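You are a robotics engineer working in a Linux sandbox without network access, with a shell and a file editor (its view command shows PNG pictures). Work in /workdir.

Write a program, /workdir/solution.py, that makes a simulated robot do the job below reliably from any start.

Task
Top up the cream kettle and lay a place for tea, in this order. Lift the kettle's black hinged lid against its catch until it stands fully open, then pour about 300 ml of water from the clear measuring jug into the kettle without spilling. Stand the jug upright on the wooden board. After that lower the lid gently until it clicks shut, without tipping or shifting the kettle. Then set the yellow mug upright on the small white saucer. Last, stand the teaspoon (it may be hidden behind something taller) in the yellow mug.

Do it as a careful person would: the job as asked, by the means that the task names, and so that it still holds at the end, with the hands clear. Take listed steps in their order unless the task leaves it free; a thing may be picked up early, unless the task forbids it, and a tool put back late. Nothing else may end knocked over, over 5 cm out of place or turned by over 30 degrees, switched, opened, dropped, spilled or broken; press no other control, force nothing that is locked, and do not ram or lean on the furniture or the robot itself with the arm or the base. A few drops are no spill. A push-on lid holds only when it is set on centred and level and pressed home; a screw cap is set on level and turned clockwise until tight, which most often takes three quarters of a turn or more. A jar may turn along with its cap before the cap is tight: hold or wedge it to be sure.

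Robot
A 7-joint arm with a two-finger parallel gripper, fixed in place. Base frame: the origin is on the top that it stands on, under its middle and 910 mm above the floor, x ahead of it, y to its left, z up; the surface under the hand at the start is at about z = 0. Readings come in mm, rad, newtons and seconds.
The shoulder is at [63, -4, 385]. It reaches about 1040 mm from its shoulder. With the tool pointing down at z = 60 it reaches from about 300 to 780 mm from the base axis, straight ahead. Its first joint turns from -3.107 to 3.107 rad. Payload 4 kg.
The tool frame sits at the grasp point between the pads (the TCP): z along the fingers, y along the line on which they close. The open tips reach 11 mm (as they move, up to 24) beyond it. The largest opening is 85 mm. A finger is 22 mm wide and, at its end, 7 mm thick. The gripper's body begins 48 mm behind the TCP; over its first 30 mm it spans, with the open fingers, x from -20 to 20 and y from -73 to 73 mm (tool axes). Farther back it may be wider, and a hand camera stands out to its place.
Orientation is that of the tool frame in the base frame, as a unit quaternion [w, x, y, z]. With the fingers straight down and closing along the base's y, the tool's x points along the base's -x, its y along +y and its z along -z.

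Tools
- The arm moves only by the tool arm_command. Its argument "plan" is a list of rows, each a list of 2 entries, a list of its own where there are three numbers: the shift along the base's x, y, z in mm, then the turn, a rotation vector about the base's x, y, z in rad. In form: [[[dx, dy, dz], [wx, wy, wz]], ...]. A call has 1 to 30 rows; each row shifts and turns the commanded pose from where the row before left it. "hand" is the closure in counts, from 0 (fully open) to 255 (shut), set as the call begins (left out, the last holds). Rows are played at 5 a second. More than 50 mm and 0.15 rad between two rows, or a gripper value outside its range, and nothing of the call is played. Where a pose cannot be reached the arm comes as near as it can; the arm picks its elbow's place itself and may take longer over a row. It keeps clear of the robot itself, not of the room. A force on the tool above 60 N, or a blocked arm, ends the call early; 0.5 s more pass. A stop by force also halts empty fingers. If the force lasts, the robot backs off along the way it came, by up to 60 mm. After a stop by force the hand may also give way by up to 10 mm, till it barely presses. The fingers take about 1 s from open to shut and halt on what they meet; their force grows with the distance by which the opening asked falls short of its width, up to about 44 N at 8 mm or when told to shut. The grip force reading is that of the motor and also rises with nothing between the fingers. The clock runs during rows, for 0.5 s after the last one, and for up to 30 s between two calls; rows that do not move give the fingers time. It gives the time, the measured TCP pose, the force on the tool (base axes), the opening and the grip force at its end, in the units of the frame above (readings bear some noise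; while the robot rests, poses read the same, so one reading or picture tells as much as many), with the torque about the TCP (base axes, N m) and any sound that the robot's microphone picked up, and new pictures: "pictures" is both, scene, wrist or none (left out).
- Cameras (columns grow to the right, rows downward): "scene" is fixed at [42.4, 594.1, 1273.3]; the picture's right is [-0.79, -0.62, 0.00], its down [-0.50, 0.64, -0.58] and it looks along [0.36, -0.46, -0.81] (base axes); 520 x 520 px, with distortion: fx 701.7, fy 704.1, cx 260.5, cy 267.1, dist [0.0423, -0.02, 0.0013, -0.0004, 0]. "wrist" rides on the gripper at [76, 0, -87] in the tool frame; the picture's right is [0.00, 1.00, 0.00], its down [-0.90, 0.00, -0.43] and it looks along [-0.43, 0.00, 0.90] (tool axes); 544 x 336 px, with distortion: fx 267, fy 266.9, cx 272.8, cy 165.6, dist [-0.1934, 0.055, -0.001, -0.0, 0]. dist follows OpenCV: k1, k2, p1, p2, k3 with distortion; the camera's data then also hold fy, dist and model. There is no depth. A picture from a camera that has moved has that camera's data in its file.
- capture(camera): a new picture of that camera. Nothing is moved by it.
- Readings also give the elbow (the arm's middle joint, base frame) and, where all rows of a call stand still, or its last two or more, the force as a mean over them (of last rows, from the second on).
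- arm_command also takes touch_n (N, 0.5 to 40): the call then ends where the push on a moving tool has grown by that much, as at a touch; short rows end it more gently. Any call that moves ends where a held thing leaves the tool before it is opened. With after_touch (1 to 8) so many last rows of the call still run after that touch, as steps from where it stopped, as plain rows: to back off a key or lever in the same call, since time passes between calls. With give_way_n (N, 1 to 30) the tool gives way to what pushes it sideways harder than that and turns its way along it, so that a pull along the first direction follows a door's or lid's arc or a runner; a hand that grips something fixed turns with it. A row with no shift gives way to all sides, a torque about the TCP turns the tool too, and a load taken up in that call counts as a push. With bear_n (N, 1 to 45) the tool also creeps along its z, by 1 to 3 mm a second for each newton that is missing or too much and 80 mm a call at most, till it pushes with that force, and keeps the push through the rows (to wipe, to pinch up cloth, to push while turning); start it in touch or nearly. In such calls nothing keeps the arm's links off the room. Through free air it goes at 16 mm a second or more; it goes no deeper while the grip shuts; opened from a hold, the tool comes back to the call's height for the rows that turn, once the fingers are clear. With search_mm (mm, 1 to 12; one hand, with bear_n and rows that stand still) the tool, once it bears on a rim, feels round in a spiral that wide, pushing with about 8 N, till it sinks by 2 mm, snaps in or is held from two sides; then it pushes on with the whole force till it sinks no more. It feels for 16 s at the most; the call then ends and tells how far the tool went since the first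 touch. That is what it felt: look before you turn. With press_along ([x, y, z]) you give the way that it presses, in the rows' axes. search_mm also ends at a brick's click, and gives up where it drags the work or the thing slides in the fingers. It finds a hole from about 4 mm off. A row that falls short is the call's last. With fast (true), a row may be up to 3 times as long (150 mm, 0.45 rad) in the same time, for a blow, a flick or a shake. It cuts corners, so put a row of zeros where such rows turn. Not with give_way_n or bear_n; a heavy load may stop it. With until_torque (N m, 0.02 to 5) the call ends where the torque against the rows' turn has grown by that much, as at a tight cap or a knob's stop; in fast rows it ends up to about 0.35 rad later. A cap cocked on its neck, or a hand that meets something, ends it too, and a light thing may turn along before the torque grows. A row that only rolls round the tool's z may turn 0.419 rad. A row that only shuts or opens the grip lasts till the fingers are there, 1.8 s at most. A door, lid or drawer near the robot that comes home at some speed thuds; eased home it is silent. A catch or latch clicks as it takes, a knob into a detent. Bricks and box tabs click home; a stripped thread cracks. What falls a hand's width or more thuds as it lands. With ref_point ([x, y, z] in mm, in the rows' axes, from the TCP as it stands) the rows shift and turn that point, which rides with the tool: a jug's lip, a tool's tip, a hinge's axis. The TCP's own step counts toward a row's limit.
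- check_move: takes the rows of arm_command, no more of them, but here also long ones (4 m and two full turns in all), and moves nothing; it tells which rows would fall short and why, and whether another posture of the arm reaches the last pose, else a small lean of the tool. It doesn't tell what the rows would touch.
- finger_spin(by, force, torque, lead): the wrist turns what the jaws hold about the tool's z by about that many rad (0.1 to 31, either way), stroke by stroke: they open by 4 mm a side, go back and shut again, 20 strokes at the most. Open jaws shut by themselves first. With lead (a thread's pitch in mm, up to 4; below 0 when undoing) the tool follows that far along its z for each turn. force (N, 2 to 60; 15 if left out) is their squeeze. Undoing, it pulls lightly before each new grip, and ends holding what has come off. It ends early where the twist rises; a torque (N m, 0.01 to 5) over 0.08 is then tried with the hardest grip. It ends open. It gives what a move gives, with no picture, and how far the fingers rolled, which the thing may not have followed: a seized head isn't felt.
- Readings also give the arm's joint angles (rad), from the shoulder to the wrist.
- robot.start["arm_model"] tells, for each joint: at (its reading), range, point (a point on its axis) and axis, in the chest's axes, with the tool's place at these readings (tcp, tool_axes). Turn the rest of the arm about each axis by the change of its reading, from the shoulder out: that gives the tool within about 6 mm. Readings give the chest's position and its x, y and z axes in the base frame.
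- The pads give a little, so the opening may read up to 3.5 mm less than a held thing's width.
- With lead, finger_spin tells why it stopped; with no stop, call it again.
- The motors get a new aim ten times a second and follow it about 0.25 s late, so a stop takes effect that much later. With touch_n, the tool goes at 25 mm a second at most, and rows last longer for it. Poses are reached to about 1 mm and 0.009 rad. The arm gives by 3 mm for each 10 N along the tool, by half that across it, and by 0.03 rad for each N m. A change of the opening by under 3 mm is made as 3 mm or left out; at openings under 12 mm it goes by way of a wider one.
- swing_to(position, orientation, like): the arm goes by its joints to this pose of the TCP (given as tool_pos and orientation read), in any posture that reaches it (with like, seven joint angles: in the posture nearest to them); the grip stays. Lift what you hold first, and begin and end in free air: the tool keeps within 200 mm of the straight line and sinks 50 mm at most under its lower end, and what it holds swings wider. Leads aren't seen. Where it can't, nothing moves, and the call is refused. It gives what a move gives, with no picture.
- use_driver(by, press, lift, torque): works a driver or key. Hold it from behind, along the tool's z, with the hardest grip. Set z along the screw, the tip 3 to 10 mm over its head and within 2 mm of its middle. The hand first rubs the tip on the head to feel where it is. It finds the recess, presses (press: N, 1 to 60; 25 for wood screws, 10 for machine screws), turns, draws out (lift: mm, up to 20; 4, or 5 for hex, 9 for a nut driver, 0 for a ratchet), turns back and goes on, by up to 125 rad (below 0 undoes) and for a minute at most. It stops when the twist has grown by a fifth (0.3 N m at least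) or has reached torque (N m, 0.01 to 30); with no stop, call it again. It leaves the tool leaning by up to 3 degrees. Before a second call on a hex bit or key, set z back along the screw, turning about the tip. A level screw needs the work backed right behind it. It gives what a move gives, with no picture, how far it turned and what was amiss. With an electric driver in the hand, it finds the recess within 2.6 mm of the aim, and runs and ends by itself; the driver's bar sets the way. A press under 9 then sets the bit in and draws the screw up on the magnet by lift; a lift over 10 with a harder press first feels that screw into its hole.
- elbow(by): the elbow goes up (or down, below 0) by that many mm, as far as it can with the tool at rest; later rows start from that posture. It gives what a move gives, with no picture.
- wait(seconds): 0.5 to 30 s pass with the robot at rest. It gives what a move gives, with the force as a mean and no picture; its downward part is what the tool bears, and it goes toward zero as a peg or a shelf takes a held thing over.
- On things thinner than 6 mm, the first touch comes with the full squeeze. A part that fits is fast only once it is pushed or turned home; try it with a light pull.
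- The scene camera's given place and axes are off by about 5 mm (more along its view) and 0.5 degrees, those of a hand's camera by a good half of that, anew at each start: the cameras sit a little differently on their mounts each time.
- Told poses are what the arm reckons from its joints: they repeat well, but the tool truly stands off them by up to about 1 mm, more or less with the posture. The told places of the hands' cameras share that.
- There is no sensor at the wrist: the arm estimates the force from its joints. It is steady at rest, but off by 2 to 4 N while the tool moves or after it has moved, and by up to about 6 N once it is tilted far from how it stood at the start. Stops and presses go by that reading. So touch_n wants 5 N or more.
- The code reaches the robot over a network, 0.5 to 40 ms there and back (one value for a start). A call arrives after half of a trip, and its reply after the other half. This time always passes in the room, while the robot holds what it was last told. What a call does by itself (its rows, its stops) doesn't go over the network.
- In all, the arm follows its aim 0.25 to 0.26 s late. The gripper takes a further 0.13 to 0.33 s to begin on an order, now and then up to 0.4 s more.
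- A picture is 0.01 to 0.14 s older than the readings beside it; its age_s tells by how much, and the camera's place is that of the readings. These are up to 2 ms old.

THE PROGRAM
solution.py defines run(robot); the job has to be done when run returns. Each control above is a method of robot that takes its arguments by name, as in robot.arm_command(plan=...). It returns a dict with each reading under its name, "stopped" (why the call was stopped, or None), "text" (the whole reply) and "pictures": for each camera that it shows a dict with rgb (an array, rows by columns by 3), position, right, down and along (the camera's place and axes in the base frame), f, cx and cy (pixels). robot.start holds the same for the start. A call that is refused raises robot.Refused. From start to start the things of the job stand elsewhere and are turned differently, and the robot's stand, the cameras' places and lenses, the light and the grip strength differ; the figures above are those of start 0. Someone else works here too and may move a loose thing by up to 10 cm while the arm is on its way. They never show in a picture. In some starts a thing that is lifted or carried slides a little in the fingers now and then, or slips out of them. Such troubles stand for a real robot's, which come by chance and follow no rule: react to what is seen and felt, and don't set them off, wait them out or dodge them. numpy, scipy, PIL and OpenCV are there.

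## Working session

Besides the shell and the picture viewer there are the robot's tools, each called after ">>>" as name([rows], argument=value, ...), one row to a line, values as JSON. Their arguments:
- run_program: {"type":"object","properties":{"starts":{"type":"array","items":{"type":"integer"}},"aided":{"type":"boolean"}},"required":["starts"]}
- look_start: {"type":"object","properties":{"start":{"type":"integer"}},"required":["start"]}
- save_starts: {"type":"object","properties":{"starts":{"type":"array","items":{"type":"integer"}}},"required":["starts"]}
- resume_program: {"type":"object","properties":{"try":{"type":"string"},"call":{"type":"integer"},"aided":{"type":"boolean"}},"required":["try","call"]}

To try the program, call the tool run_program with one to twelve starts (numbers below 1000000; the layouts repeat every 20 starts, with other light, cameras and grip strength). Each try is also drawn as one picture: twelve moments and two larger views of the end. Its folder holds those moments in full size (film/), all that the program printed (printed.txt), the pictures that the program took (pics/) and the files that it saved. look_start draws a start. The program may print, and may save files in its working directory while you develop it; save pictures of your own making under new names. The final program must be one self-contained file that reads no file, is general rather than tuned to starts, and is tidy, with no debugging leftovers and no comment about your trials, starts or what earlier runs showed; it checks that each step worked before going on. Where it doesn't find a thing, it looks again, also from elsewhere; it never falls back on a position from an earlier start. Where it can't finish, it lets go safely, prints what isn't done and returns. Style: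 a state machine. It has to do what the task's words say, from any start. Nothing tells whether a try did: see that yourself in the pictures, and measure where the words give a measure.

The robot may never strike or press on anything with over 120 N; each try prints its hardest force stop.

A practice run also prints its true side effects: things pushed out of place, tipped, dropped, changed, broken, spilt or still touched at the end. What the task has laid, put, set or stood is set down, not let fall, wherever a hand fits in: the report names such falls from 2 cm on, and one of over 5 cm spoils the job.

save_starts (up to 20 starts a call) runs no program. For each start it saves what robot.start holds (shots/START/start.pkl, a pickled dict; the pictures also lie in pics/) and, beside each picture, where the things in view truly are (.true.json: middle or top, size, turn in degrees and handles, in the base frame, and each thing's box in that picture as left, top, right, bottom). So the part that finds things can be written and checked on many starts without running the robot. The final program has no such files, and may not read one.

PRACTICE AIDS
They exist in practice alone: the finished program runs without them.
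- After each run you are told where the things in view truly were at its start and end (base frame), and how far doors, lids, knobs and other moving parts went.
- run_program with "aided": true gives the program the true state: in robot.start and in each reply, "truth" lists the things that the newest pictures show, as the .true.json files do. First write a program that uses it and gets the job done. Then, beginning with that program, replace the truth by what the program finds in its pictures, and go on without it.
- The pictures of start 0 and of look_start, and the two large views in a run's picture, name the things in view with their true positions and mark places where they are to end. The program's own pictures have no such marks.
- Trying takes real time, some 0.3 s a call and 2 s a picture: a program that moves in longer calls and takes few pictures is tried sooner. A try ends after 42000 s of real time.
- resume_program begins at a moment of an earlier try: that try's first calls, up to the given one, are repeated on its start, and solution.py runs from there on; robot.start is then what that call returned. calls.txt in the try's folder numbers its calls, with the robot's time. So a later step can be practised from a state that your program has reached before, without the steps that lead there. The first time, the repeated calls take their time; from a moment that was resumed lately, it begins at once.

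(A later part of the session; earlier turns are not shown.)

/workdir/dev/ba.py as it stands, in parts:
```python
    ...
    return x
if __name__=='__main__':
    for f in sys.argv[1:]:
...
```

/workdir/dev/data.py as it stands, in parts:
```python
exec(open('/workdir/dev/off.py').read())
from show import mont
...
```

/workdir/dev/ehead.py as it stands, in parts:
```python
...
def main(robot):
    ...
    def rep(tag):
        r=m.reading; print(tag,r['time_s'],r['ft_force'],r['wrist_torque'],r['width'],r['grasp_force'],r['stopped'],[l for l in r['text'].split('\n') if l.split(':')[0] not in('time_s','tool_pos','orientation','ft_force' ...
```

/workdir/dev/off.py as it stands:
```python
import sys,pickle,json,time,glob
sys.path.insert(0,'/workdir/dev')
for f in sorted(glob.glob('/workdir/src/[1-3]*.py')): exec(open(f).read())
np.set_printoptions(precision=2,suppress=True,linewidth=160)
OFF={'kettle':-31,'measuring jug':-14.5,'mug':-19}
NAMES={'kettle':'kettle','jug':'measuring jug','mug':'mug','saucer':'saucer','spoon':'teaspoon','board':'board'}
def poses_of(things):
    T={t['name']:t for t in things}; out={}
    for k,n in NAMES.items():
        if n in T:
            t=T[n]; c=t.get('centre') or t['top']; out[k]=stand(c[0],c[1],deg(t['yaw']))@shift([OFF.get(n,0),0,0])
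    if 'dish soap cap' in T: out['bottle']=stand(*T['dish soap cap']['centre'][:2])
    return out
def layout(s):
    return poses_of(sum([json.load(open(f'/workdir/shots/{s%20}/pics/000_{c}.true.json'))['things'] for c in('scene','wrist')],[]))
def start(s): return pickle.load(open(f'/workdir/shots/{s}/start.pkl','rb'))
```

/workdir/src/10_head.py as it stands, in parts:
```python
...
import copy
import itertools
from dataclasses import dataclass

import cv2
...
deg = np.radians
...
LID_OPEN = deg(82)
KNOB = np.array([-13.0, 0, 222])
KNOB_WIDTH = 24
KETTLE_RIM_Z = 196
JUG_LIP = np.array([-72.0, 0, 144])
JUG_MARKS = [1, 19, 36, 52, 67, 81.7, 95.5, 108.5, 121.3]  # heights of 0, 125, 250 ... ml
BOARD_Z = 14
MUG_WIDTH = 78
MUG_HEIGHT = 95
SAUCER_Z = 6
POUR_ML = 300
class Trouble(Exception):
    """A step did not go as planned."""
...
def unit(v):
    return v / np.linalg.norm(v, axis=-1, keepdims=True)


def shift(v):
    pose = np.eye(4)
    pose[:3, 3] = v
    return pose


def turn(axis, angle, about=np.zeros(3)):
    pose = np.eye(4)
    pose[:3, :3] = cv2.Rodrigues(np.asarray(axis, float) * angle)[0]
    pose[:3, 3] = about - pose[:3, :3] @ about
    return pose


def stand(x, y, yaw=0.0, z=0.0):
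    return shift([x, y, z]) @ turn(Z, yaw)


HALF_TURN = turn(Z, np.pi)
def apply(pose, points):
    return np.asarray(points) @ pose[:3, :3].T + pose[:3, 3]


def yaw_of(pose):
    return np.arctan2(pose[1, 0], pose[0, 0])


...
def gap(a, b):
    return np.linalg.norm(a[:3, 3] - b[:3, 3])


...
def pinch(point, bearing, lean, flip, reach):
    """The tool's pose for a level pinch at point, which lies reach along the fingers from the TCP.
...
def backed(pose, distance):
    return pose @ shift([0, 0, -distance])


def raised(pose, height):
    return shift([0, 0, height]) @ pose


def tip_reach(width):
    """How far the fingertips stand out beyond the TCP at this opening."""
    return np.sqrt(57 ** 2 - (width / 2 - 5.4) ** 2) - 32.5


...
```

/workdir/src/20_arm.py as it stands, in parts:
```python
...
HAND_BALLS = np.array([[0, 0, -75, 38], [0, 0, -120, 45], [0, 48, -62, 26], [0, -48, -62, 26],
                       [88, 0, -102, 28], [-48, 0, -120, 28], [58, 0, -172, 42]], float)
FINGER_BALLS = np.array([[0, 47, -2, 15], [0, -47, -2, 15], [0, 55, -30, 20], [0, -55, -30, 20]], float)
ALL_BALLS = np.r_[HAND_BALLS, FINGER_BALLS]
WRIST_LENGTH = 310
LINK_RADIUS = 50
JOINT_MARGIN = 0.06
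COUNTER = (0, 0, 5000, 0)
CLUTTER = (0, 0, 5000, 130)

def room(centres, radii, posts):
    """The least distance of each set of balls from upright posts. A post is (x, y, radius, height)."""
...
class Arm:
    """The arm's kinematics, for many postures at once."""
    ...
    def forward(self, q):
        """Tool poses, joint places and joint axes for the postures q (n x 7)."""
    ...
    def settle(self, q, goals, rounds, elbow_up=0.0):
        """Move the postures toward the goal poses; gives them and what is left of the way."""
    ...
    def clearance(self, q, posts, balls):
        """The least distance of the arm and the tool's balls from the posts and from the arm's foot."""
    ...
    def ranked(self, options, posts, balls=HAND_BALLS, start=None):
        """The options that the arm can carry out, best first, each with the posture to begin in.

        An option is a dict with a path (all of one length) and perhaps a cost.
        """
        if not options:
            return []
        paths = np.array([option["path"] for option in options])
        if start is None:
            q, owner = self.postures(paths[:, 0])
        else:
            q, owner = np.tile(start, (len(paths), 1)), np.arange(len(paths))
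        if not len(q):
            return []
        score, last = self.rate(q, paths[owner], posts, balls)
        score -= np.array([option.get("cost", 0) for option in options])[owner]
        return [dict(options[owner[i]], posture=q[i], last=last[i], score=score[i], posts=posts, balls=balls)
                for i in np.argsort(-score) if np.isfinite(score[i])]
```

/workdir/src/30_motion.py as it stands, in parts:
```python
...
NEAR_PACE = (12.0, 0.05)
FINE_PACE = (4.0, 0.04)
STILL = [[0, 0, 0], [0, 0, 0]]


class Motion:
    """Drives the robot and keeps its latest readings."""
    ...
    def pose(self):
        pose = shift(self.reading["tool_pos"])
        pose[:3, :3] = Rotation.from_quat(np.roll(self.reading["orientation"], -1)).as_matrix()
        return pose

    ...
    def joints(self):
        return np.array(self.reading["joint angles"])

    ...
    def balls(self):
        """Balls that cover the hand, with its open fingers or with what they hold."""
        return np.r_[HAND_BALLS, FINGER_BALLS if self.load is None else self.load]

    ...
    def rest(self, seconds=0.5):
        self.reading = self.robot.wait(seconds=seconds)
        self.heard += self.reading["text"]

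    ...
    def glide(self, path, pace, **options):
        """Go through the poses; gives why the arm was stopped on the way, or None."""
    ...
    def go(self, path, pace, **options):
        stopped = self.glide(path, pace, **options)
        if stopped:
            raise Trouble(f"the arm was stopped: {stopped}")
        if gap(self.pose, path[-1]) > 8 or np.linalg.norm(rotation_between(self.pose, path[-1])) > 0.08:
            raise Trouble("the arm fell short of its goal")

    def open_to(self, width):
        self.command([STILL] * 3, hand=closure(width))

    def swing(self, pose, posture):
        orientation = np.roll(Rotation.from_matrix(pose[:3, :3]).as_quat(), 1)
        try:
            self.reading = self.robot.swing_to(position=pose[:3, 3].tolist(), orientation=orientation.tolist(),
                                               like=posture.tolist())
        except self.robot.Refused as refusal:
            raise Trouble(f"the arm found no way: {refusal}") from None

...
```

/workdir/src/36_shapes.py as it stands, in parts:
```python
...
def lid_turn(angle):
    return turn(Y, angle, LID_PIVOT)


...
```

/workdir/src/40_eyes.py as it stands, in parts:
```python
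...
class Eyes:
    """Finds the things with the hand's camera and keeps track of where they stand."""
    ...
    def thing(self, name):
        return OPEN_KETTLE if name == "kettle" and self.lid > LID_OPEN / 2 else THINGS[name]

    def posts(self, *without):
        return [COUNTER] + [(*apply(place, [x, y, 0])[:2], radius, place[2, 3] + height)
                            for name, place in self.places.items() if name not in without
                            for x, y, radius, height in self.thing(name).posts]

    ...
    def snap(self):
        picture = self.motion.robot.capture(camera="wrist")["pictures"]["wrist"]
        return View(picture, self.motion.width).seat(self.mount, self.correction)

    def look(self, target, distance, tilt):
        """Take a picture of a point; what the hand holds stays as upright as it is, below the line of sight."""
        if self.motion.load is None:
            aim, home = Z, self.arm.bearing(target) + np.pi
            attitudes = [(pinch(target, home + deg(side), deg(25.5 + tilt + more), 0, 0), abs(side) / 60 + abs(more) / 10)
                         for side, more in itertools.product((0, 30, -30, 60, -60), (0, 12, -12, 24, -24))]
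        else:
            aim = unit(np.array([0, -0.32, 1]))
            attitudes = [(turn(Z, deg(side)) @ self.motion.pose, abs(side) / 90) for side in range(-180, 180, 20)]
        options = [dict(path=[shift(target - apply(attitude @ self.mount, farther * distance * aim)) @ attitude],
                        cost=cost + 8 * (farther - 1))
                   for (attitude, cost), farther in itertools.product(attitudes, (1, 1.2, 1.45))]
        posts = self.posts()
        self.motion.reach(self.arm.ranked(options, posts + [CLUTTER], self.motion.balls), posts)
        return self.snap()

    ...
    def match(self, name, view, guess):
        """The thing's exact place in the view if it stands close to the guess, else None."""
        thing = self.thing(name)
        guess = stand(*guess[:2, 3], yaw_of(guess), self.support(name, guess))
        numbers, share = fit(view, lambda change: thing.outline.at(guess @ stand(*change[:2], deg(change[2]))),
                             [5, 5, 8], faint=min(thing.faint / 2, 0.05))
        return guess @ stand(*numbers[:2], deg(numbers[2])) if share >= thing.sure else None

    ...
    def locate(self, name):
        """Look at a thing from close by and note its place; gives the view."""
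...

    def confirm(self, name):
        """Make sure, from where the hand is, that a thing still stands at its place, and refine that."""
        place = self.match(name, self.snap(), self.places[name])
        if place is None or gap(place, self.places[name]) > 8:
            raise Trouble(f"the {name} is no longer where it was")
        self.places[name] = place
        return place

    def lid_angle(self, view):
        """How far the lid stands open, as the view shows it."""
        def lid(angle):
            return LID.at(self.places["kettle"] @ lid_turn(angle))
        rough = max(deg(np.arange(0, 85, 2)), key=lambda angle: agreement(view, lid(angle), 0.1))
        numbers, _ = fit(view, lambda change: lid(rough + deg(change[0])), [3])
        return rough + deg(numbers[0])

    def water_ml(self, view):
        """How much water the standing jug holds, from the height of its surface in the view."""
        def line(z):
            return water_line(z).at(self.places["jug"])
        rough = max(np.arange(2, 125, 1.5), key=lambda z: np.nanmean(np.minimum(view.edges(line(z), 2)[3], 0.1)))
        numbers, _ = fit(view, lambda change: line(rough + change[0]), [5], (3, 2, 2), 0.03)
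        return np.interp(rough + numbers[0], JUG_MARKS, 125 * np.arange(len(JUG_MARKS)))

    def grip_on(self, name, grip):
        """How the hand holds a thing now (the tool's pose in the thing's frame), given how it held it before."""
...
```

```bash
cd /workdir && python3 - <<'EOF'
p='/workdir/src/40_eyes.py'; s=open(p).read()
s=s.replace('''        return [COUNTER] + [(*apply(place, [x, y, 0])[:2], radius, place[2, 3] + height)
                            for name, place in self.places.items() if name not in without
                            for x, y, radius, height in self.thing(name).posts]''','''        return [(*apply(place, [x, y, 0])[:2], radius, place[2, 3] + height)
                for name, place in self.places.items() if name not in without
                for x, y, radius, height in self.thing(name).posts]''')
open(p,'w').write(s)
p='/workdir/src/20_arm.py'; s=open(p).read()
s=s.replace("COUNTER = (0, 0, 5000, 0)\n","").replace("ALL_BALLS = np.r_[HAND_BALLS, FINGER_BALLS]\n","")
s=s.replace('''if np.isfinite(score[i])]

''','''if np.isfinite(score[i])]


''')
open(p,'w').write(s)
p='/workdir/src/10_head.py'; s=open(p).read()
s=s.replace("MUG_HEIGHT = 95\n","MUG_FLOOR_Z = 7\nSPOON_TIP = np.array([69.0, 0, 7])\nSPOON_WIDTH = 6\n").replace("KETTLE_RIM_Z = 196\n","")
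s=s.replace("import itertools\n","import itertools\nfrom collections import Counter\n")
open(p,'w').write(s)
EOF
cat > src/50_moves.py <<'EOF'
# ---------------------------------------------------------------- ways to handle the things
# A move is a dict with the tool's grip in the held thing's frame, and its own path in the frame of a standing thing.

CARRY_HEIGHT = 140
JUG_SIDES = (90, -90)
MUG_LEANS = (35, 45, 55)
SPOON_GRIPS = [(25, 0), (35, 0), (45, 0), (25, 1), (35, 1)]


def taking(grip, lift=CARRY_HEIGHT, **notes):
    return dict(notes, grip=grip, own=[backed(grip, 100), backed(grip, 50), grip, raised(grip, lift / 2), raised(grip, lift)])


def setting(grip, goal, drop=CARRY_HEIGHT, **notes):
    down = goal @ grip
    return dict(notes, goal=goal, own=[raised(down, drop), raised(down, drop / 2), down, backed(down, 50), backed(down, 100)])


def lid_moves(first, last):
    """Pinches of the knob that take the lid from one angle to another."""
    moves = []
    for bearing, lean in itertools.product(range(0, 360, 30), (15, 30)):
        pinched = pinch(KNOB, deg(bearing), deg(lean), 0, tip_reach(KNOB_WIDTH) - 8)
        arc = [lid_turn(angle) @ pinched for angle in np.linspace(first, last, 9)]
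        moves.append(dict(grip=arc[0], pinched=pinched, own=[backed(arc[0], 100), backed(arc[0], 50), *arc,
                                                             backed(arc[-1], 50), backed(arc[-1], 100)]))
    return moves


def jug_grip(side):
    """A pinch of the handle from one side, with one finger through it, so that the jug cannot swing."""
    return pinch([95, 0, 80], deg(side), deg(45), 0, 8)


def jug_pushes():
    """Pinches of the handle from above, by which the jug can be turned where it stands."""
    return [pinch([94, 0, 110], 0, deg(lean), flip, 5) for lean, flip in
            ((0, 0), (0, 1), (20, 0), (20, 1), (-20, 0), (-20, 1), (45, 0))]


def pouring(bearing, tilt):
    """The jug's pose in the kettle's frame: its lip over the opening, as low as its body allows."""
    height = np.interp(tilt, deg([0, 30, 45, 55, 65]), [362, 295, 250, 234, 222])
    return turn(Z, bearing) @ shift([-15, 0, height]) @ HALF_TURN @ turn(Y, -tilt) @ shift(-JUG_LIP)


def pour_moves(grip):
    return [dict(bearing=bearing, cost=abs(bearing), own=[pouring(bearing, tilt) @ grip for tilt in deg(range(0, 91, 15))])
            for bearing in deg(range(-60, 61, 15))]


def kept_ml(tilt):
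    """How much water stays in the jug at this tilt."""
    z = np.arange(1.5, JUG_LIP[2])
    radius = 46 + 0.081 * z
    reach = np.clip((JUG_LIP[0] + (JUG_LIP[2] - z) / np.tan(tilt)) / radius, -1, 1)
    return np.sum(radius ** 2 * (np.pi - np.arccos(reach) + reach * np.sqrt(1 - reach ** 2))) / 1000


def tilt_keeping(ml):
    tilts = deg(np.arange(90, 5, -1))
    return np.interp(ml, [kept_ml(tilt) for tilt in tilts], tilts)


def mug_grip(bearing, lean):
    return pinch([0, 0, 78], deg(bearing), deg(lean), 0, 0)


def spoon_grip(lean, flip):
    """A pinch of the handle with the fingers' lowest corner just above the counter."""
    return pinch([-20 + 6 * np.sign(lean), 0, 1 + 11 * abs(np.sin(deg(lean)))], np.pi, deg(lean), flip, tip_reach(SPOON_WIDTH))


def spoon_moves(grip, lean):
    """Ways to stand the spoon in the mug, upright or a little aslant, with the fingers clear of the rim."""
    return [setting(grip, turn(Z, deg(bearing)) @ shift([tip, 0, MUG_FLOOR_Z + 2]) @ turn(Y, deg(90 - slant)) @ shift(-SPOON_TIP),
                    cost=max(0, 45 - lean - slant) / 10)
            for bearing in range(0, 360, 15) for slant, tip in ((0, -10), (10, 5), (18, 17)) if lean + slant >= 35]


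def cover(posts):
    """Balls that cover upright posts."""
    return np.array([(x + (radius - 12) * np.cos(angle), y + (radius - 12) * np.sin(angle), z, 13)
                     for x, y, radius, height in posts for z in np.linspace(12, height - 12, 1 + height // 60)
                     for angle in np.linspace(0, 2 * np.pi, 1 + radius // 7, endpoint=False)])


EOF
cat > src/60_job.py <<'EOF'
# ---------------------------------------------------------------- the job

STEPS = ["open the lid", "pour the water", "stand the jug on the board", "shut the lid",
         "set the mug on the saucer", "stand the spoon in the mug"]
MOST_VISITS = 7
POUR_SLACK_ML = 35


class Job:
    """The state machine. Each state is a method that gives the next state, or raises Trouble to be tried again."""

    def __init__(self, robot):
        self.motion = Motion(robot)
        self.arm, self.eyes = self.motion.arm, Eyes(self.motion)
        self.done = 0
        self.held = self.grip = self.opening = None
        self.water = self.water_to_keep = self.jug_home = None

    def run(self):
        state, visits = self.take_stock, Counter()
        while state and visits[state] < MOST_VISITS:
            visits[state] += 1
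            try:
                state = state()
            except Trouble as trouble:
                print(f"{state.__name__}: {trouble}")
                self.recover()
        if state:
            self.give_up()

    # ------------------------------------------------------------ states

    def take_stock(self):
        self.eyes.take_stock()
        return self.open_lid

    def open_lid(self):
        self.eyes.locate("kettle")
        self.swing_lid(LID_OPEN + deg(1))
        if self.eyes.lid < LID_OPEN - deg(4):
            raise Trouble("the lid does not stand open")
        self.done = 1
        return self.take_jug

    def take_jug(self):
        self.eyes.locate("kettle")
        self.water = self.eyes.water_ml(self.eyes.locate("jug"))
        if self.water_to_keep is None:
            self.water_to_keep, self.jug_home = max(self.water - POUR_ML, 0), self.eyes.places["jug"]
        moves = self.worth(taking(jug_grip(side), use=self.rank("kettle", pour_moves(jug_grip(side)), "jug"))
                           for side in JUG_SIDES)
        options = self.rank("jug", moves, "jug")
        if not options:
            self.turn_round("jug", jug_pushes(), 45, (15, 26), 2, moves)
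            return self.take_jug
        self.lift("jug", options, 30, (6, 15))
        return self.pour if self.water > self.water_to_keep + POUR_SLACK_ML else self.stand_jug

    def pour(self):
        if not self.held:
            return self.take_jug
        self.eyes.locate("kettle")
        self.grip = self.eyes.grip_on("jug", self.grip)
        bearing = self.motion.reach(self.rank("kettle", pour_moves(self.grip), "jug"), self.eyes.posts("jug"))["bearing"]
        first, last = tilt_keeping(self.water) - deg(8), tilt_keeping(self.water_to_keep)

        def tip(start, end, pace):
            self.motion.go([self.eyes.places["kettle"] @ pouring(bearing, tilt) @ self.grip
                            for tilt in np.linspace(start, end, 2 + int(abs(end - start) / deg(5)))], pace)
        tip(0, first, NEAR_PACE)
        for start, end in ((first, last - deg(3)), (last - deg(3), last)):
            self.grip = self.eyes.grip_on("jug", self.grip)
            tip(start, end, POUR_PACE)
        self.motion.rest(3)
        self.water = self.water_to_keep
        tip(last, 0, NEAR_PACE)
        return self.stand_jug

    def stand_jug(self):
        if not self.held:
            return self.take_jug
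        self.eyes.locate("board")
        self.grip = self.eyes.grip_on("jug", self.grip)
        clear_side = unit(apply(np.linalg.inv(self.eyes.places["board"]), self.jug_home[:3, 3]))
        goals = [stand(0, 0, yaw, BOARD_Z) for yaw in deg(range(0, 360, 15))]
        self.set_down("board", [setting(self.grip, goal, cost=3 * (goal @ self.grip)[:3, 2] @ clear_side) for goal in goals])
        return self.check_jug

    def check_jug(self):
        self.water = self.eyes.water_ml(self.eyes.locate("jug"))
        self.eyes.locate("board")
        place = apply(np.linalg.inv(self.eyes.places["board"]), self.eyes.places["jug"][:3, 3])
        if self.water > self.water_to_keep + POUR_SLACK_ML or np.any(np.abs(place[:2]) > (65, 30)):
            return self.take_jug
        self.done = 3
        return self.shut_lid

    def shut_lid(self):
        self.eyes.locate("kettle")
        self.swing_lid(0)
        if self.eyes.lid > deg(2):
            raise Trouble("the lid is not shut")
        self.done = 4
        return self.take_mug

    def take_mug(self):
        self.eyes.locate("saucer")
        self.eyes.locate("mug")
        uses = {lean: self.rank("saucer", self.mug_settings(mug_grip(0, lean)), "mug") for lean in MUG_LEANS}
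        moves = self.worth(taking(mug_grip(bearing, lean), use=uses[lean], cost=abs(lean - 45) / 20)
                           for bearing in (*range(-54, 55, 12), *range(126, 235, 12)) for lean in MUG_LEANS)
        self.lift("mug", self.rank("mug", moves, "mug", self.motion.balls), 85, (MUG_WIDTH - 6, MUG_WIDTH + 3))
        return self.set_mug

    def set_mug(self):
        if not self.held:
            return self.take_mug
        self.eyes.locate("saucer")
        self.grip = self.eyes.grip_on("mug", self.grip)
        self.set_down("saucer", self.mug_settings(self.grip))
        return self.check_mug

    def check_mug(self):
        self.eyes.confirm("saucer", self.eyes.locate("mug"))
        if gap(self.eyes.places["mug"], raised(self.eyes.places["saucer"], SAUCER_Z)) > 8:
            return self.take_mug
        self.done = 5
        return self.take_spoon

    def take_spoon(self):
        self.eyes.locate("spoon")
        moves = self.worth(taking(spoon_grip(lean, flip), lean=lean, cost=flip / 2,
                                  use=self.rank("mug", spoon_moves(spoon_grip(lean, flip), lean), "spoon"))
                           for lean, flip in SPOON_GRIPS)
        options = self.rank("spoon", moves, "spoon")
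        if not options:
            grips = [spoon_grip(lean, flip) for lean in (-30, -10, 10) for flip in (0, 1)]
            self.turn_round("spoon", grips, 22, (1.5, 10), 25, moves)
            return self.take_spoon
        self.lean = self.lift("spoon", options, 22, (1.5, 10))["lean"]
        return self.stand_spoon

    def stand_spoon(self):
        if not self.held:
            return self.take_spoon
        self.eyes.locate("mug")
        self.grip = self.eyes.grip_on("spoon", self.grip)
        self.set_down("mug", spoon_moves(self.grip, self.lean), overshoot=0)
        return self.check_spoon

    def check_spoon(self):
        self.eyes.locate("mug")
        self.done = 6
        return None

    # ------------------------------------------------------------ planning

    def rank(self, name, moves, without, balls=HAND_BALLS):
        """The moves at a thing that the arm can make, best first, clear of all things but the one handled."""
        options = [dict(move, path=self.eyes.places[name] @ np.array(move["own"])) for move in moves]
        return self.arm.ranked(options, self.eyes.posts(without), balls)

    @staticmethod
    def worth(moves):
        """The moves that can be put to their use, the cheaper the better that use goes."""
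        return [dict(move, cost=move.get("cost", 0) - move["use"][0]["score"]) for move in moves if move["use"]]

    @staticmethod
    def mug_settings(grip):
        return [setting(grip, stand(0, 0, yaw, SAUCER_Z)) for yaw in deg(range(0, 360, 15))]

    # ------------------------------------------------------------ handling

    def grasp(self, name, options, opening, widths):
        """Close the fingers on a thing by the best of the options; gives that option."""
        option = self.motion.reach(options, self.eyes.posts())
        place = self.eyes.confirm(name, self.eyes.snap())
        self.opening = opening
        self.motion.open_to(opening)
        self.motion.go([place @ backed(option["grip"], 70), place @ option["grip"]], NEAR_PACE, touch_n=12)
        self.motion.open_to(0)
        if not widths[0] < self.motion.width < widths[1]:
            raise Trouble(f"the fingers missed their grip on the {name}")
        return option

    def release(self):
        """Open the fingers and draw them back."""
        self.held = self.motion.load = None
        if self.opening:
            self.motion.open_to(self.opening)
            self.motion.glide([backed(self.motion.pose, 100)], NEAR_PACE)
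            self.opening = None
        self.motion.open_to(85)

    def lift(self, name, options, opening, widths):
        option = self.grasp(name, options, opening, widths)
        self.held, self.grip = name, option["grip"]
        balls = cover(THINGS[name].posts)
        self.motion.load = np.c_[apply(np.linalg.inv(self.grip), balls[:, :3]), balls[:, 3]]
        self.origin = self.eyes.places.pop(name)
        self.motion.go([raised(self.origin @ self.grip, 12)], FINE_PACE)
        self.motion.go([raised(self.origin @ self.grip, CARRY_HEIGHT)], NEAR_PACE)
        return option

    def set_down(self, name, moves, overshoot=8):
        """Set the held thing down on or in another by the best of the moves."""
        option = self.motion.reach(self.rank(name, moves, name, self.motion.balls), self.eyes.posts())
        self.lower(self.eyes.places[name] @ option["goal"], overshoot)

    def lower(self, goal, overshoot):
        self.motion.go([raised(goal @ self.grip, 12)], NEAR_PACE, touch_n=12)
        self.motion.glide([raised(goal @ self.grip, -overshoot)], TOUCH_PACE, touch_n=7)
        self.eyes.places[self.held] = goal
        self.release()

    def swing_lid(self, angle):
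        """Take the lid by its knob to an angle, let go, and see where it stands then."""
        option = self.grasp("kettle", self.rank("kettle", lid_moves(self.eyes.lid, angle), "kettle"), 50,
                            (KNOB_WIDTH - 4, KNOB_WIDTH + 3))

        def arc(first, last):
            return [self.eyes.places["kettle"] @ lid_turn(step) @ option["pinched"]
                    for step in np.linspace(first, last, 2 + int(abs(last - first) / deg(5)))[1:]]
        try:
            if angle:
                self.motion.go(arc(self.eyes.lid, angle), FINE_PACE)
            else:
                self.motion.go(arc(self.eyes.lid, deg(8)), FINE_PACE)
                self.motion.heard = ""
                for first, last in zip(deg([8, 1, 0, -1, -2, -3]), deg([1, 0, -1, -2, -3, -4])):
                    if self.motion.glide(arc(first, last), TOUCH_PACE) or "click" in self.motion.heard:
                        break
        finally:
            self.release()
            self.eyes.lid = self.eyes.lid_angle(self.eyes.snap())

    def turn_round(self, name, grips, opening, widths, lift, moves):
        """Shift and turn a thing on the counter till one of the moves can be made on it."""
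        place, posts = self.eyes.places[name], self.eyes.posts(name)
        inland = [self.eyes.places[other][:2, 3] for other in ("kettle", "board") if other in self.eyes.places]
        spots = [place[:2, 3]] + [place[:2, 3] + share * (toward - place[:2, 3])
                                  for toward in inland + [self.jug_home[:2, 3]] for share in (0.15, 0.3, 0.5, 0.8)]
        balls, ways = cover(THINGS[name].posts), []
        for spot, angle in itertools.product(spots, deg(range(-210, 211, 30))):
            way = [shift([*(share * (spot - place[:2, 3])), 0]) @ place @ turn(Z, share * angle) for share in np.linspace(0, 1, 11)]
            if room(np.array([apply(pose, balls[:, :3]) for pose in way[1:]]), balls[:, 3], posts).min() > 12:
                ways.append(way)
        ends = self.arm.ranked([dict(way=way, path=way[-1] @ np.array(move["own"]),
                                     cost=move["cost"] + gap(way[0], way[-1]) / 100) for way in ways for move in moves], posts)
        options = [dict(grip=grip, way=end["way"], cost=-end["score"],
                        path=[place @ backed(grip, 100), *(pose @ grip for pose in end["way"]), end["way"][-1] @ backed(grip, 100)])
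                   for end in ends[:40] for grip in grips]
        option = self.grasp(name, self.arm.ranked(options, posts), opening, widths)
        way = [pose @ np.linalg.inv(place) @ self.eyes.places[name] for pose in option["way"]]
        self.motion.go([raised(pose @ option["grip"], lift) for pose in way] + [way[-1] @ option["grip"]], (6, 0.06))
        self.eyes.places[name] = way[-1]
        self.release()

    # ------------------------------------------------------------ trouble

    def recover(self):
        if not self.held:
            self.release()

    def give_up(self):
        print("Not done:", ", ".join(STEPS[self.done:]))


def run(robot):
    Job(robot).run()
EOF
python3 - <<'EOF'
p='/workdir/src/40_eyes.py'; s=open(p).read()
s=s.replace('''    def confirm(self, name):
        """Make sure, from where the hand is, that a thing still stands at its place, and refine that."""
        place = self.match(name, self.snap(), self.places[name])''','''    def confirm(self, name, view):
        """Make sure that the view shows a thing at its place, and refine that."""
        place = self.match(name, view, self.places[name])''')
open(p,'w').write(s)
p='/workdir/src/30_motion.py'; s=open(p).read()
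s=s.replace("FINE_PACE = (4.0, 0.04)\n","FINE_PACE = (4.0, 0.04)\nTOUCH_PACE = (1.2, 0.015)\nPOUR_PACE = (3.0, 0.008)\n")
open(p,'w').write(s)
EOF
cat > dev/fake.py <<'EOF'
# kinematic stand-in for the robot: checks the planning on all layouts. usage: fake.py FIRST LAST [jitter]
exec(open('/workdir/dev/off.py').read())
for f in sorted(glob.glob('/workdir/src/[4-9]*.py')): exec(open(f).read())
class Fake:
    class Refused(Exception): pass
    def __init__(s,st):
        s.start=st; s.arm=Arm(st); s.q=np.array(st['joint angles']); s.cmd=s.arm.forward(s.q[None])[0][0]; s.w=85.; s.t=0; s.swings=0; s.job=None; s.low=(1e9,''); s.bottle=None
    def reply(s,stopped=None):
        p=s.arm.forward(s.q[None])[0][0]
        return {'tool_pos':p[:3,3],'orientation':np.roll(Rotation.from_matrix(p[:3,:3]).as_quat(),1),'joint angles':s.q.copy(),'width':s.w,'text':'click','stopped':stopped,'time_s':s.t,'ft_force':[0,0,0]}
    def arm_command(s,plan,pictures=None,hand=None,**k):
        assert len(plan)<=30
        if hand is not None: s.w=np.interp(hand,[0,100,200,255],[85,52.4,18.4,0]) if hand<255 else s.expect
        for d,w in plan:
            assert np.linalg.norm(d)<=50 and np.linalg.norm(w)<=.15
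            s.cmd[:3,3]+=d; s.cmd[:3,:3]=Rotation.from_rotvec(w).as_matrix()@s.cmd[:3,:3]
            q,e=s.arm.settle(s.q[None],s.cmd[None],6); s.q=q[0]; s.t+=.2
            if s.bottle is not None:
                c=s.arm.clearance(q,[(*s.bottle[:2,3],32,195)],s.job.motion.balls)[0]
                if c<s.low[0]: s.low=(round(c),s.job.state)
            if e[0]>3: s.cmd=s.arm.forward(q)[0][0]; return s.reply('fell short')
        s.t+=.5
        return s.reply()
    def wait(s,seconds): s.t+=seconds; return s.reply()
    def swing_to(s,position,orientation,like):
        s.q=np.array(like); s.cmd=s.arm.forward(s.q[None])[0][0]; s.t+=8; s.swings+=1; return s.reply()
def trial(n,jit):
    rng=np.random.default_rng(n); T=layout(n); r=Fake(start(n%20)); r.bottle=T.pop('bottle',None)
    if jit:
        for _ in range(100):
            k=rng.choice(list(T)); a=rng.uniform(0,7); P=shift([jit*np.cos(a),jit*np.sin(a),0])@T[k]@turn(Z,rng.uniform(-.5,.5)); b=cover(THINGS[k].posts)
            if room(apply(P,b[:,:3])[None],b[:,3],[(*apply(Q,[x,y,0])[:2],R,h) for m,Q in T.items() if m!=k for x,y,R,h in THINGS[m].posts])[0]>15: T[k]=P; break
    j=Job(r); r.job=j; e=j.eyes; notes=[]
    e.snap=lambda:None; e.calibrate=lambda v:None; e.candidates=lambda n,v:[T[n]]
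    e.spot=e.match=lambda n,v,g:g; e.grip_on=lambda n,g:g
    e.water_ml=lambda v:390 if j.water is None else j.water
    e.lid_angle=lambda v:LID_OPEN if e.lid<.5 else 0
    e.spoon_in_mug=lambda v:True
    g0=j.grasp
    def grasp(name,options,opening,widths):
        r.expect=np.mean(widths); notes.append(f"{name}{options[0]['score']:.1f}" if options else name+'-'); return g0(name,options,opening,widths)
    j.grasp=grasp
    for nm in 'take_stock open_lid take_jug pour stand_jug check_jug shut_lid take_mug set_mug check_mug take_spoon stand_spoon check_spoon'.split():
        def wrapd(f=getattr(j,nm),nm=nm):
            def g(): j.state=nm; return f()
            g.__name__=nm; return g
        setattr(j,nm,wrapd())
    import io,contextlib; out=io.StringIO(); t0=time.time()
    with contextlib.redirect_stdout(out): j.run()
    return f"{n} done {j.done} t{r.t:.0f} cpu{time.time()-t0:.0f} sw{r.swings} bottle{r.low if r.low[0]<50 else ''} {' '.join(notes[:12])} {dict(Counter(out.getvalue().splitlines())) or ''}"
if __name__=='__main__':
    from multiprocessing import Pool
    jit=float(sys.argv[3]) if len(sys.argv)>3 else 0
    with Pool() as p:
        for l in p.starmap(trial,[(n,jit) for n in range(int(sys.argv[1]),int(sys.argv[2]))]): print(l)
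EOF
nproc; time OMP_NUM_THREADS=1 OPENBLAS_NUM_THREADS=1 python3 dev/fake.py 0 20
```

```text
2
0 done 5 t363 cpu7 sw3 bottle(-13, 'stand_jug') kettle3.9 jug10.6 jug6.6 kettle3.9 mug8.1 spoon12.1 spoon8.1 {"stand_spoon: it is out of the arm's reach": 7, 'Not done: stand the spoon in the mug': 1}
1 done 5 t338 cpu6 sw1 bottle kettle3.9 jug12.0 jug8.0 kettle3.9 mug8.1 spoon12.0 spoon8.1 {"stand_spoon: it is out of the arm's reach": 7, 'Not done: stand the spoon in the mug': 1}
2 done 5 t342 cpu5 sw3 bottle kettle3.9 jug11.9 jug8.0 kettle3.9 mug8.1 spoon8.1 {"stand_spoon: it is out of the arm's reach": 7, 'Not done: stand the spoon in the mug': 1}
3 done 5 t338 cpu5 sw1 bottle kettle3.9 jug11.9 jug8.0 kettle3.9 mug8.1 spoon7.2 {'check_jug: the arm was stopped on its way: fell short': 1, "stand_spoon: it is out of the arm's reach": 7, 'Not done: stand the spoon in the mug': 1}
4 done 5 t294 cpu4 sw1 bottle(-13, 'stand_jug') kettle3.9 jug7.0 kettle3.9 mug8.1 spoon6.6 {"stand_spoon: it is out of the arm's reach": 7, 'Not done: stand the spoon in the mug': 1}
5 done 1 t157 cpu2 sw1 bottle kettle3.9 jug7.1 {'check_jug: the arm was stopped on its way: fell short': 7, 'Not done: pour the water, stand the jug on the board, shut the lid, set the mug on the saucer, stand the spoon in the mug': 1}
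6 done 5 t298 cpu5 sw1 bottle(-13, 'stand_jug') kettle3.9 jug11.9 jug8.0 kettle3.9 mug8.1 spoon8.1 {"stand_spoon: it is out of the arm's reach": 7, 'Not done: stand the spoon in the mug': 1}
7 done 1 t201 cpu3 sw1 bottle(-13, 'stand_jug') kettle3.9 jug10.7 jug6.7 {'check_jug: the arm was stopped on its way: fell short': 7, 'Not done: pour the water, stand the jug on the board, shut the lid, set the mug on the saucer, stand the spoon in the mug': 1}
8 done 5 t313 cpu5 sw2 bottle kettle3.9 jug12.0 jug7.9 kettle3.9 mug8.1 spoon8.1 {"stand_spoon: it is out of the arm's reach": 7, 'Not done: stand the spoon in the mug': 1}
9 done 5 t277 cpu8 sw0 bottle(-13, 'stand_jug') kettle3.9 jug11.3 jug7.4 kettle3.9 mug8.1 spoon- spoon- spoon- spoon- spoon- spoon- spoon- {"take_spoon: it is out of the arm's reach": 7, 'Not done: stand the spoon in the mug': 1}
10 done 1 t192 cpu3 sw0 bottle(-13, 'stand_jug') kettle3.9 jug11.9 jug7.9 {'check_jug: the arm was stopped on its way: fell short': 7, 'Not done: pour the water, stand the jug on the board, shut the lid, set the mug on the saucer, stand the spoon in the mug': 1}
11 done 5 t361 cpu7 sw3 bottle kettle3.9 jug11.7 jug7.8 kettle3.5 mug8.1 spoon12.0 spoon8.1 {"stand_spoon: it is out of the arm's reach": 7, 'Not done: stand the spoon in the mug': 1}
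12 done 5 t296 cpu8 sw2 bottle kettle3.9 jug8.0 kettle3.9 mug8.1 spoon- spoon- spoon- spoon- spoon- spoon- spoon- {'stand_jug: the arm was stopped: fell short': 1, "take_spoon: it is out of the arm's reach": 7, 'Not done: stand the spoon in the mug': 1}
13 done 5 t307 cpu4 sw1 bottle kettle3.9 jug11.9 jug8.0 kettle3.9 mug8.1 spoon5.6 {"stand_spoon: it is out of the arm's reach": 7, 'Not done: stand the spoon in the mug': 1}
14 done 5 t345 cpu5 sw4 bottle kettle3.9 jug8.0 kettle3.7 mug8.1 spoon12.0 spoon8.1 {"stand_spoon: it is out of the arm's reach": 7, 'Not done: stand the spoon in the mug': 1}
15 done 5 t403 cpu6 sw5 bottle kettle3.9 jug9.2 jug7.5 kettle3.9 mug8.1 spoon12.0 spoon8.1 {"stand_spoon: it is out of the arm's reach": 7, 'Not done: stand the spoon in the mug': 1}
16 done 5 t339 cpu5 sw2 bottle kettle3.9 jug11.5 jug7.6 kettle3.9 mug8.1 spoon7.0 {"stand_spoon: it is out of the arm's reach": 7, 'Not done: stand the spoon in the mug': 1}
17 done 5 t337 cpu6 sw1 bottle kettle3.9 jug11.9 jug8.0 kettle3.9 mug8.1 spoon10.7 spoon8.1 {"stand_spoon: it is out of the arm's reach": 7, 'Not done: stand the spoon in the mug': 1}
18 done 5 t314 cpu4 sw2 bottle kettle3.9 jug6.2 jug6.2 kettle3.9 mug8.1 spoon8.1 {'take_jug: the arm was stopped on its way: fell short': 1, "stand_spoon: it is out of the arm's reach": 7, 'Not done: stand the spoon in the mug': 1}
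19 done 5 t287 cpu4 sw1 bottle kettle3.9 jug7.4 kettle3.9 mug8.1 spoon7.9 {"stand_spoon: it is out of the arm's reach": 7, 'Not done: stand the spoon in the mug': 1}
real	0m52.895s
user	1m42.357s
sys	0m0.189s
```

```bash
cd /workdir && python3 - <<'EOF'
p='/workdir/src/60_job.py'; s=open(p).read()
s=s.replace('''self.rank(name, moves, name, self.motion.balls), self.eyes.posts())''','''self.rank(name, moves, name, OPEN_HAND), self.eyes.posts())''')
s=s.replace('''self.rank("mug", moves, "mug", self.motion.balls)''','''self.rank("mug", moves, "mug", OPEN_HAND)''')
s=s.replace('''for lean in (-30, -10, 10) for flip''','''for lean in (-45, -30, -10, 10) for flip''')
open(p,'w').write(s)
p='/workdir/src/20_arm.py'; s=open(p).read()
s=s.replace('''FINGER_BALLS = np.array([[0, 47, -2, 15], [0, -47, -2, 15], [0, 55, -30, 20], [0, -55, -30, 20]], float)''','''OPEN_HAND = np.r_[HAND_BALLS, [[0, 47, -2, 15], [0, -47, -2, 15], [0, 55, -30, 20], [0, -55, -30, 20]]]''')
s=s.replace("CLUTTER = (0, 0, 5000, 130)","CLUTTER = (0, 0, 5000, 195)")
open(p,'w').write(s)
p='/workdir/src/30_motion.py'; s=open(p).read()
s=s.replace('''np.r_[HAND_BALLS, FINGER_BALLS if self.load is None else self.load]''','''OPEN_HAND if self.load is None else np.r_[HAND_BALLS, self.load]''')
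open(p,'w').write(s)
p='/workdir/src/40_eyes.py'; s=open(p).read()
s=s.replace('''(1, 1.2, 1.45))]''','''(1, 1.2, 1.45, 1.75))]''')
open(p,'w').write(s)
p='/workdir/dev/fake.py'; s=open(p).read()
s=s.replace("return s.reply('fell short')","return s.reply('fell short %s'%s.q.round(1))")
open(p,'w').write(s)
EOF
cat > dev/t.py <<'EOF'
exec(open('/workdir/dev/off.py').read())
for s in range(20):
    T=layout(s); print(s,' '.join(f"{k[:3]}({p[0,3]:.0f},{p[1,3]:.0f},{np.degrees(yaw_of(p)):.0f})" for k,p in T.items()))
EOF
python3 dev/t.py; export OMP_NUM_THREADS=1 OPENBLAS_NUM_THREADS=1; python3 dev/fake.py 0 20 | cut -c1-330
```

```text
0 ket(610,-30,90) jug(366,123,56) mug(618,-230,145) sau(827,-240,-84) spo(579,261,-135) boa(380,-130,0) bot(193,-274,0)
1 ket(686,103,-75) jug(377,196,126) mug(705,-213,83) sau(850,-180,0) spo(669,308,-142) boa(430,-80,0) bot(243,-224,0)
2 ket(714,91,-92) jug(460,183,179) mug(736,-267,-130) sau(900,-180,0) spo(661,239,-17) boa(476,-55,85) bot(293,-224,0)
3 ket(629,-27,-89) jug(446,89,-97) mug(658,-367,-169) sau(800,-230,0) spo(583,218,12) boa(380,-130,0)
4 ket(660,-30,90) jug(459,194,167) mug(675,-247,77) sau(850,-230,0) spo(676,237,40) boa(453,-122,103) bot(243,-274,0)
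5 ket(710,20,90) jug(367,135,-28) mug(732,-186,-119) sau(900,-180,0) spo(671,316,-45) boa(480,-80,0)
6 ket(690,79,102) jug(378,206,-135) mug(685,-184,76) sau(850,-180,0) spo(656,299,-25) boa(363,-65,7) bot(243,-224,0)
7 ket(610,20,90) jug(327,155,58) mug(632,-264,96) sau(800,-180,0) spo(696,253,124) boa(380,-80,0) bot(193,-224,0)
8 ket(724,45,-94) jug(444,176,106) mug(739,-262,-144) sau(900,-168,-93) spo(669,260,10) boa(506,-62,97) bot(293,-224,0)
9 ket(660,20,90) jug(417,161,-151) mug(682,-164,123) sau(842,-187,98) spo(753,296,141) boa(420,-64,179) bot(243,-224,0)
10 ket(628,-70,90) jug(388,161,40) mug(647,-219,-145) sau(805,-163,88) spo(659,193,-19) boa(380,-80,0) bot(193,-224,0)
11 ket(470,367,-37) jug(248,431,-108) mug(781,118,166) sau(799,332,45) spo(404,554,-141) boa(411,117,134) bot(401,-128,0)
12 ket(663,31,-89) jug(403,145,-14) mug(695,-245,170) sau(850,-180,0) spo(752,319,-150) boa(430,-80,0)
13 ket(669,-46,97) jug(518,272,-72) mug(700,-236,179) sau(850,-180,0) spo(665,231,113) boa(310,-61,-179)
14 ket(693,62,-77) jug(401,227,4) mug(676,-283,96) sau(850,-180,0) spo(650,323,-164) boa(374,-53,177)
15 ket(621,76,-90) jug(287,124,-153) mug(612,-193,-38) sau(800,-180,0) spo(579,291,99) boa(380,-80,0)
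16 ket(685,45,95) jug(470,228,-49) mug(739,-191,76) sau(900,-180,0) spo(728,323,30) boa(430,-16,172)
17 ket(714,49,-81) jug(477,162,-64) mug(719,-221,-169) sau(900,-230,0) spo(708,219,133) boa(480,-130,0) bot(293,-274,0)
18 ket(685,26,96) jug(472,265,-105) mug(654,-147,154) sau(859,-166,-93) spo(663,290,-33) boa(397,-70,-174)
19 ket(594,-17,-92) jug(366,171,21) mug(666,-261,-117) sau(900,-188,179) spo(664,235,13) boa(395,-79,-90)
0 done 1 t199 cpu3 sw1 bottle(15, 'stand_jug') kettle3.9 jug10.6 jug6.6 {'check_jug: the arm was stopped on its way: fell short [-0.8  0.4  0.9  2.2 -0.9  1.4  3.1]': 1, 'check_jug: the arm was stopped on its way: fell short [-0.9  0.5  0.8  2.2 -0.9  1.4  3.1]': 1, 'check_jug: the arm was stopped on its way: fell short [-0.9  0
1 done 6 t338 cpu6 sw1 bottle kettle3.9 jug12.0 jug8.0 kettle3.9 mug8.1 spoon12.0 spoon8.1 
2 done 6 t337 cpu5 sw1 bottle kettle3.9 jug11.9 jug8.0 kettle3.9 mug8.1 spoon8.1 
3 done 6 t310 cpu5 sw0 bottle kettle3.9 jug11.9 jug8.0 kettle3.9 mug8.1 spoon7.2 
4 done 6 t312 cpu5 sw1 bottle(5, 'stand_jug') kettle3.9 jug7.0 kettle3.9 mug8.1 spoon6.6 
5 done 1 t160 cpu2 sw0 bottle kettle3.9 jug7.1 {'check_jug: the arm was stopped on its way: fell short [-1.5  1.1 -1.5  2.  -1.9 -0.6  3.1]': 1, 'check_jug: the arm was stopped on its way: fell short [-1.5  1.1 -1.4  2.  -1.5 -0.4  3.1]': 1, 'check_jug: the arm was stopped on its way: fell short [-1.5  1.  -1.4  2.  -1.4 -0.4  3
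6 done 6 t323 cpu5 sw1 bottle(-13, 'stand_jug') kettle3.9 jug11.9 jug8.0 kettle3.9 mug8.1 spoon8.1 
7 done 1 t203 cpu4 sw0 bottle(10, 'stand_jug') kettle3.9 jug10.7 jug6.7 {'check_jug: the arm was stopped on its way: fell short [-0.7  0.4  0.8  2.2 -0.9  1.4  3.1]': 1, 'check_jug: the arm was stopped on its way: fell short [-0.8  0.5  0.8  2.2 -0.9  1.4  3.1]': 2, 'check_jug: the arm was stopped on its way: fell short [-0.8  0
8 done 6 t323 cpu5 sw2 bottle kettle3.9 jug12.0 jug7.9 kettle3.9 mug8.1 spoon8.1 
9 done 5 t312 cpu9 sw1 bottle(3, 'stand_jug') kettle3.9 jug11.3 jug7.4 kettle3.9 mug8.1 spoon- spoon- spoon- spoon- spoon- spoon- spoon- {"take_spoon: it is out of the arm's reach": 7, 'Not done: stand the spoon in the mug': 1}
10 done 1 t190 cpu4 sw0 bottle(15, 'stand_jug') kettle3.9 jug11.9 jug7.9 {'check_jug: the arm was stopped on its way: fell short [-0.8  0.4  0.8  2.2 -0.9  1.4  3.1]': 1, 'check_jug: the arm was stopped on its way: fell short [-0.8  0.5  0.8  2.2 -0.9  1.4  3.1]': 2, 'check_jug: the arm was stopped on its way: fell short [-0.9  
11 done 6 t363 cpu8 sw3 bottle kettle3.9 jug11.7 jug7.8 kettle3.5 mug8.1 spoon12.0 spoon8.1 
12 done 5 t248 cpu9 sw0 bottle kettle3.9 jug8.0 kettle3.9 mug8.1 spoon- spoon- spoon- spoon- spoon- spoon- spoon- {"take_spoon: it is out of the arm's reach": 7, 'Not done: stand the spoon in the mug': 1}
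13 done 6 t344 cpu5 sw4 bottle kettle3.9 jug11.9 jug8.0 kettle3.9 mug8.1 spoon5.6 
14 done 6 t344 cpu5 sw3 bottle kettle3.9 jug8.0 kettle3.7 mug8.1 spoon12.0 spoon8.1 
15 done 6 t401 cpu6 sw4 bottle kettle3.9 jug9.2 jug7.5 kettle3.9 mug8.1 spoon12.0 spoon8.1 
16 done 6 t361 cpu5 sw3 bottle kettle3.9 jug11.5 jug7.6 kettle3.9 mug8.1 spoon7.0 
17 done 6 t333 cpu6 sw0 bottle kettle3.9 jug11.9 jug8.0 kettle3.9 mug8.1 spoon10.7 spoon8.1 
18 done 6 t290 cpu4 sw0 bottle kettle3.9 jug6.2 kettle3.9 mug8.1 spoon8.1 
19 done 6 t307 cpu4 sw1 bottle kettle3.9 jug7.4 kettle3.9 mug8.1 spoon7.9 
```

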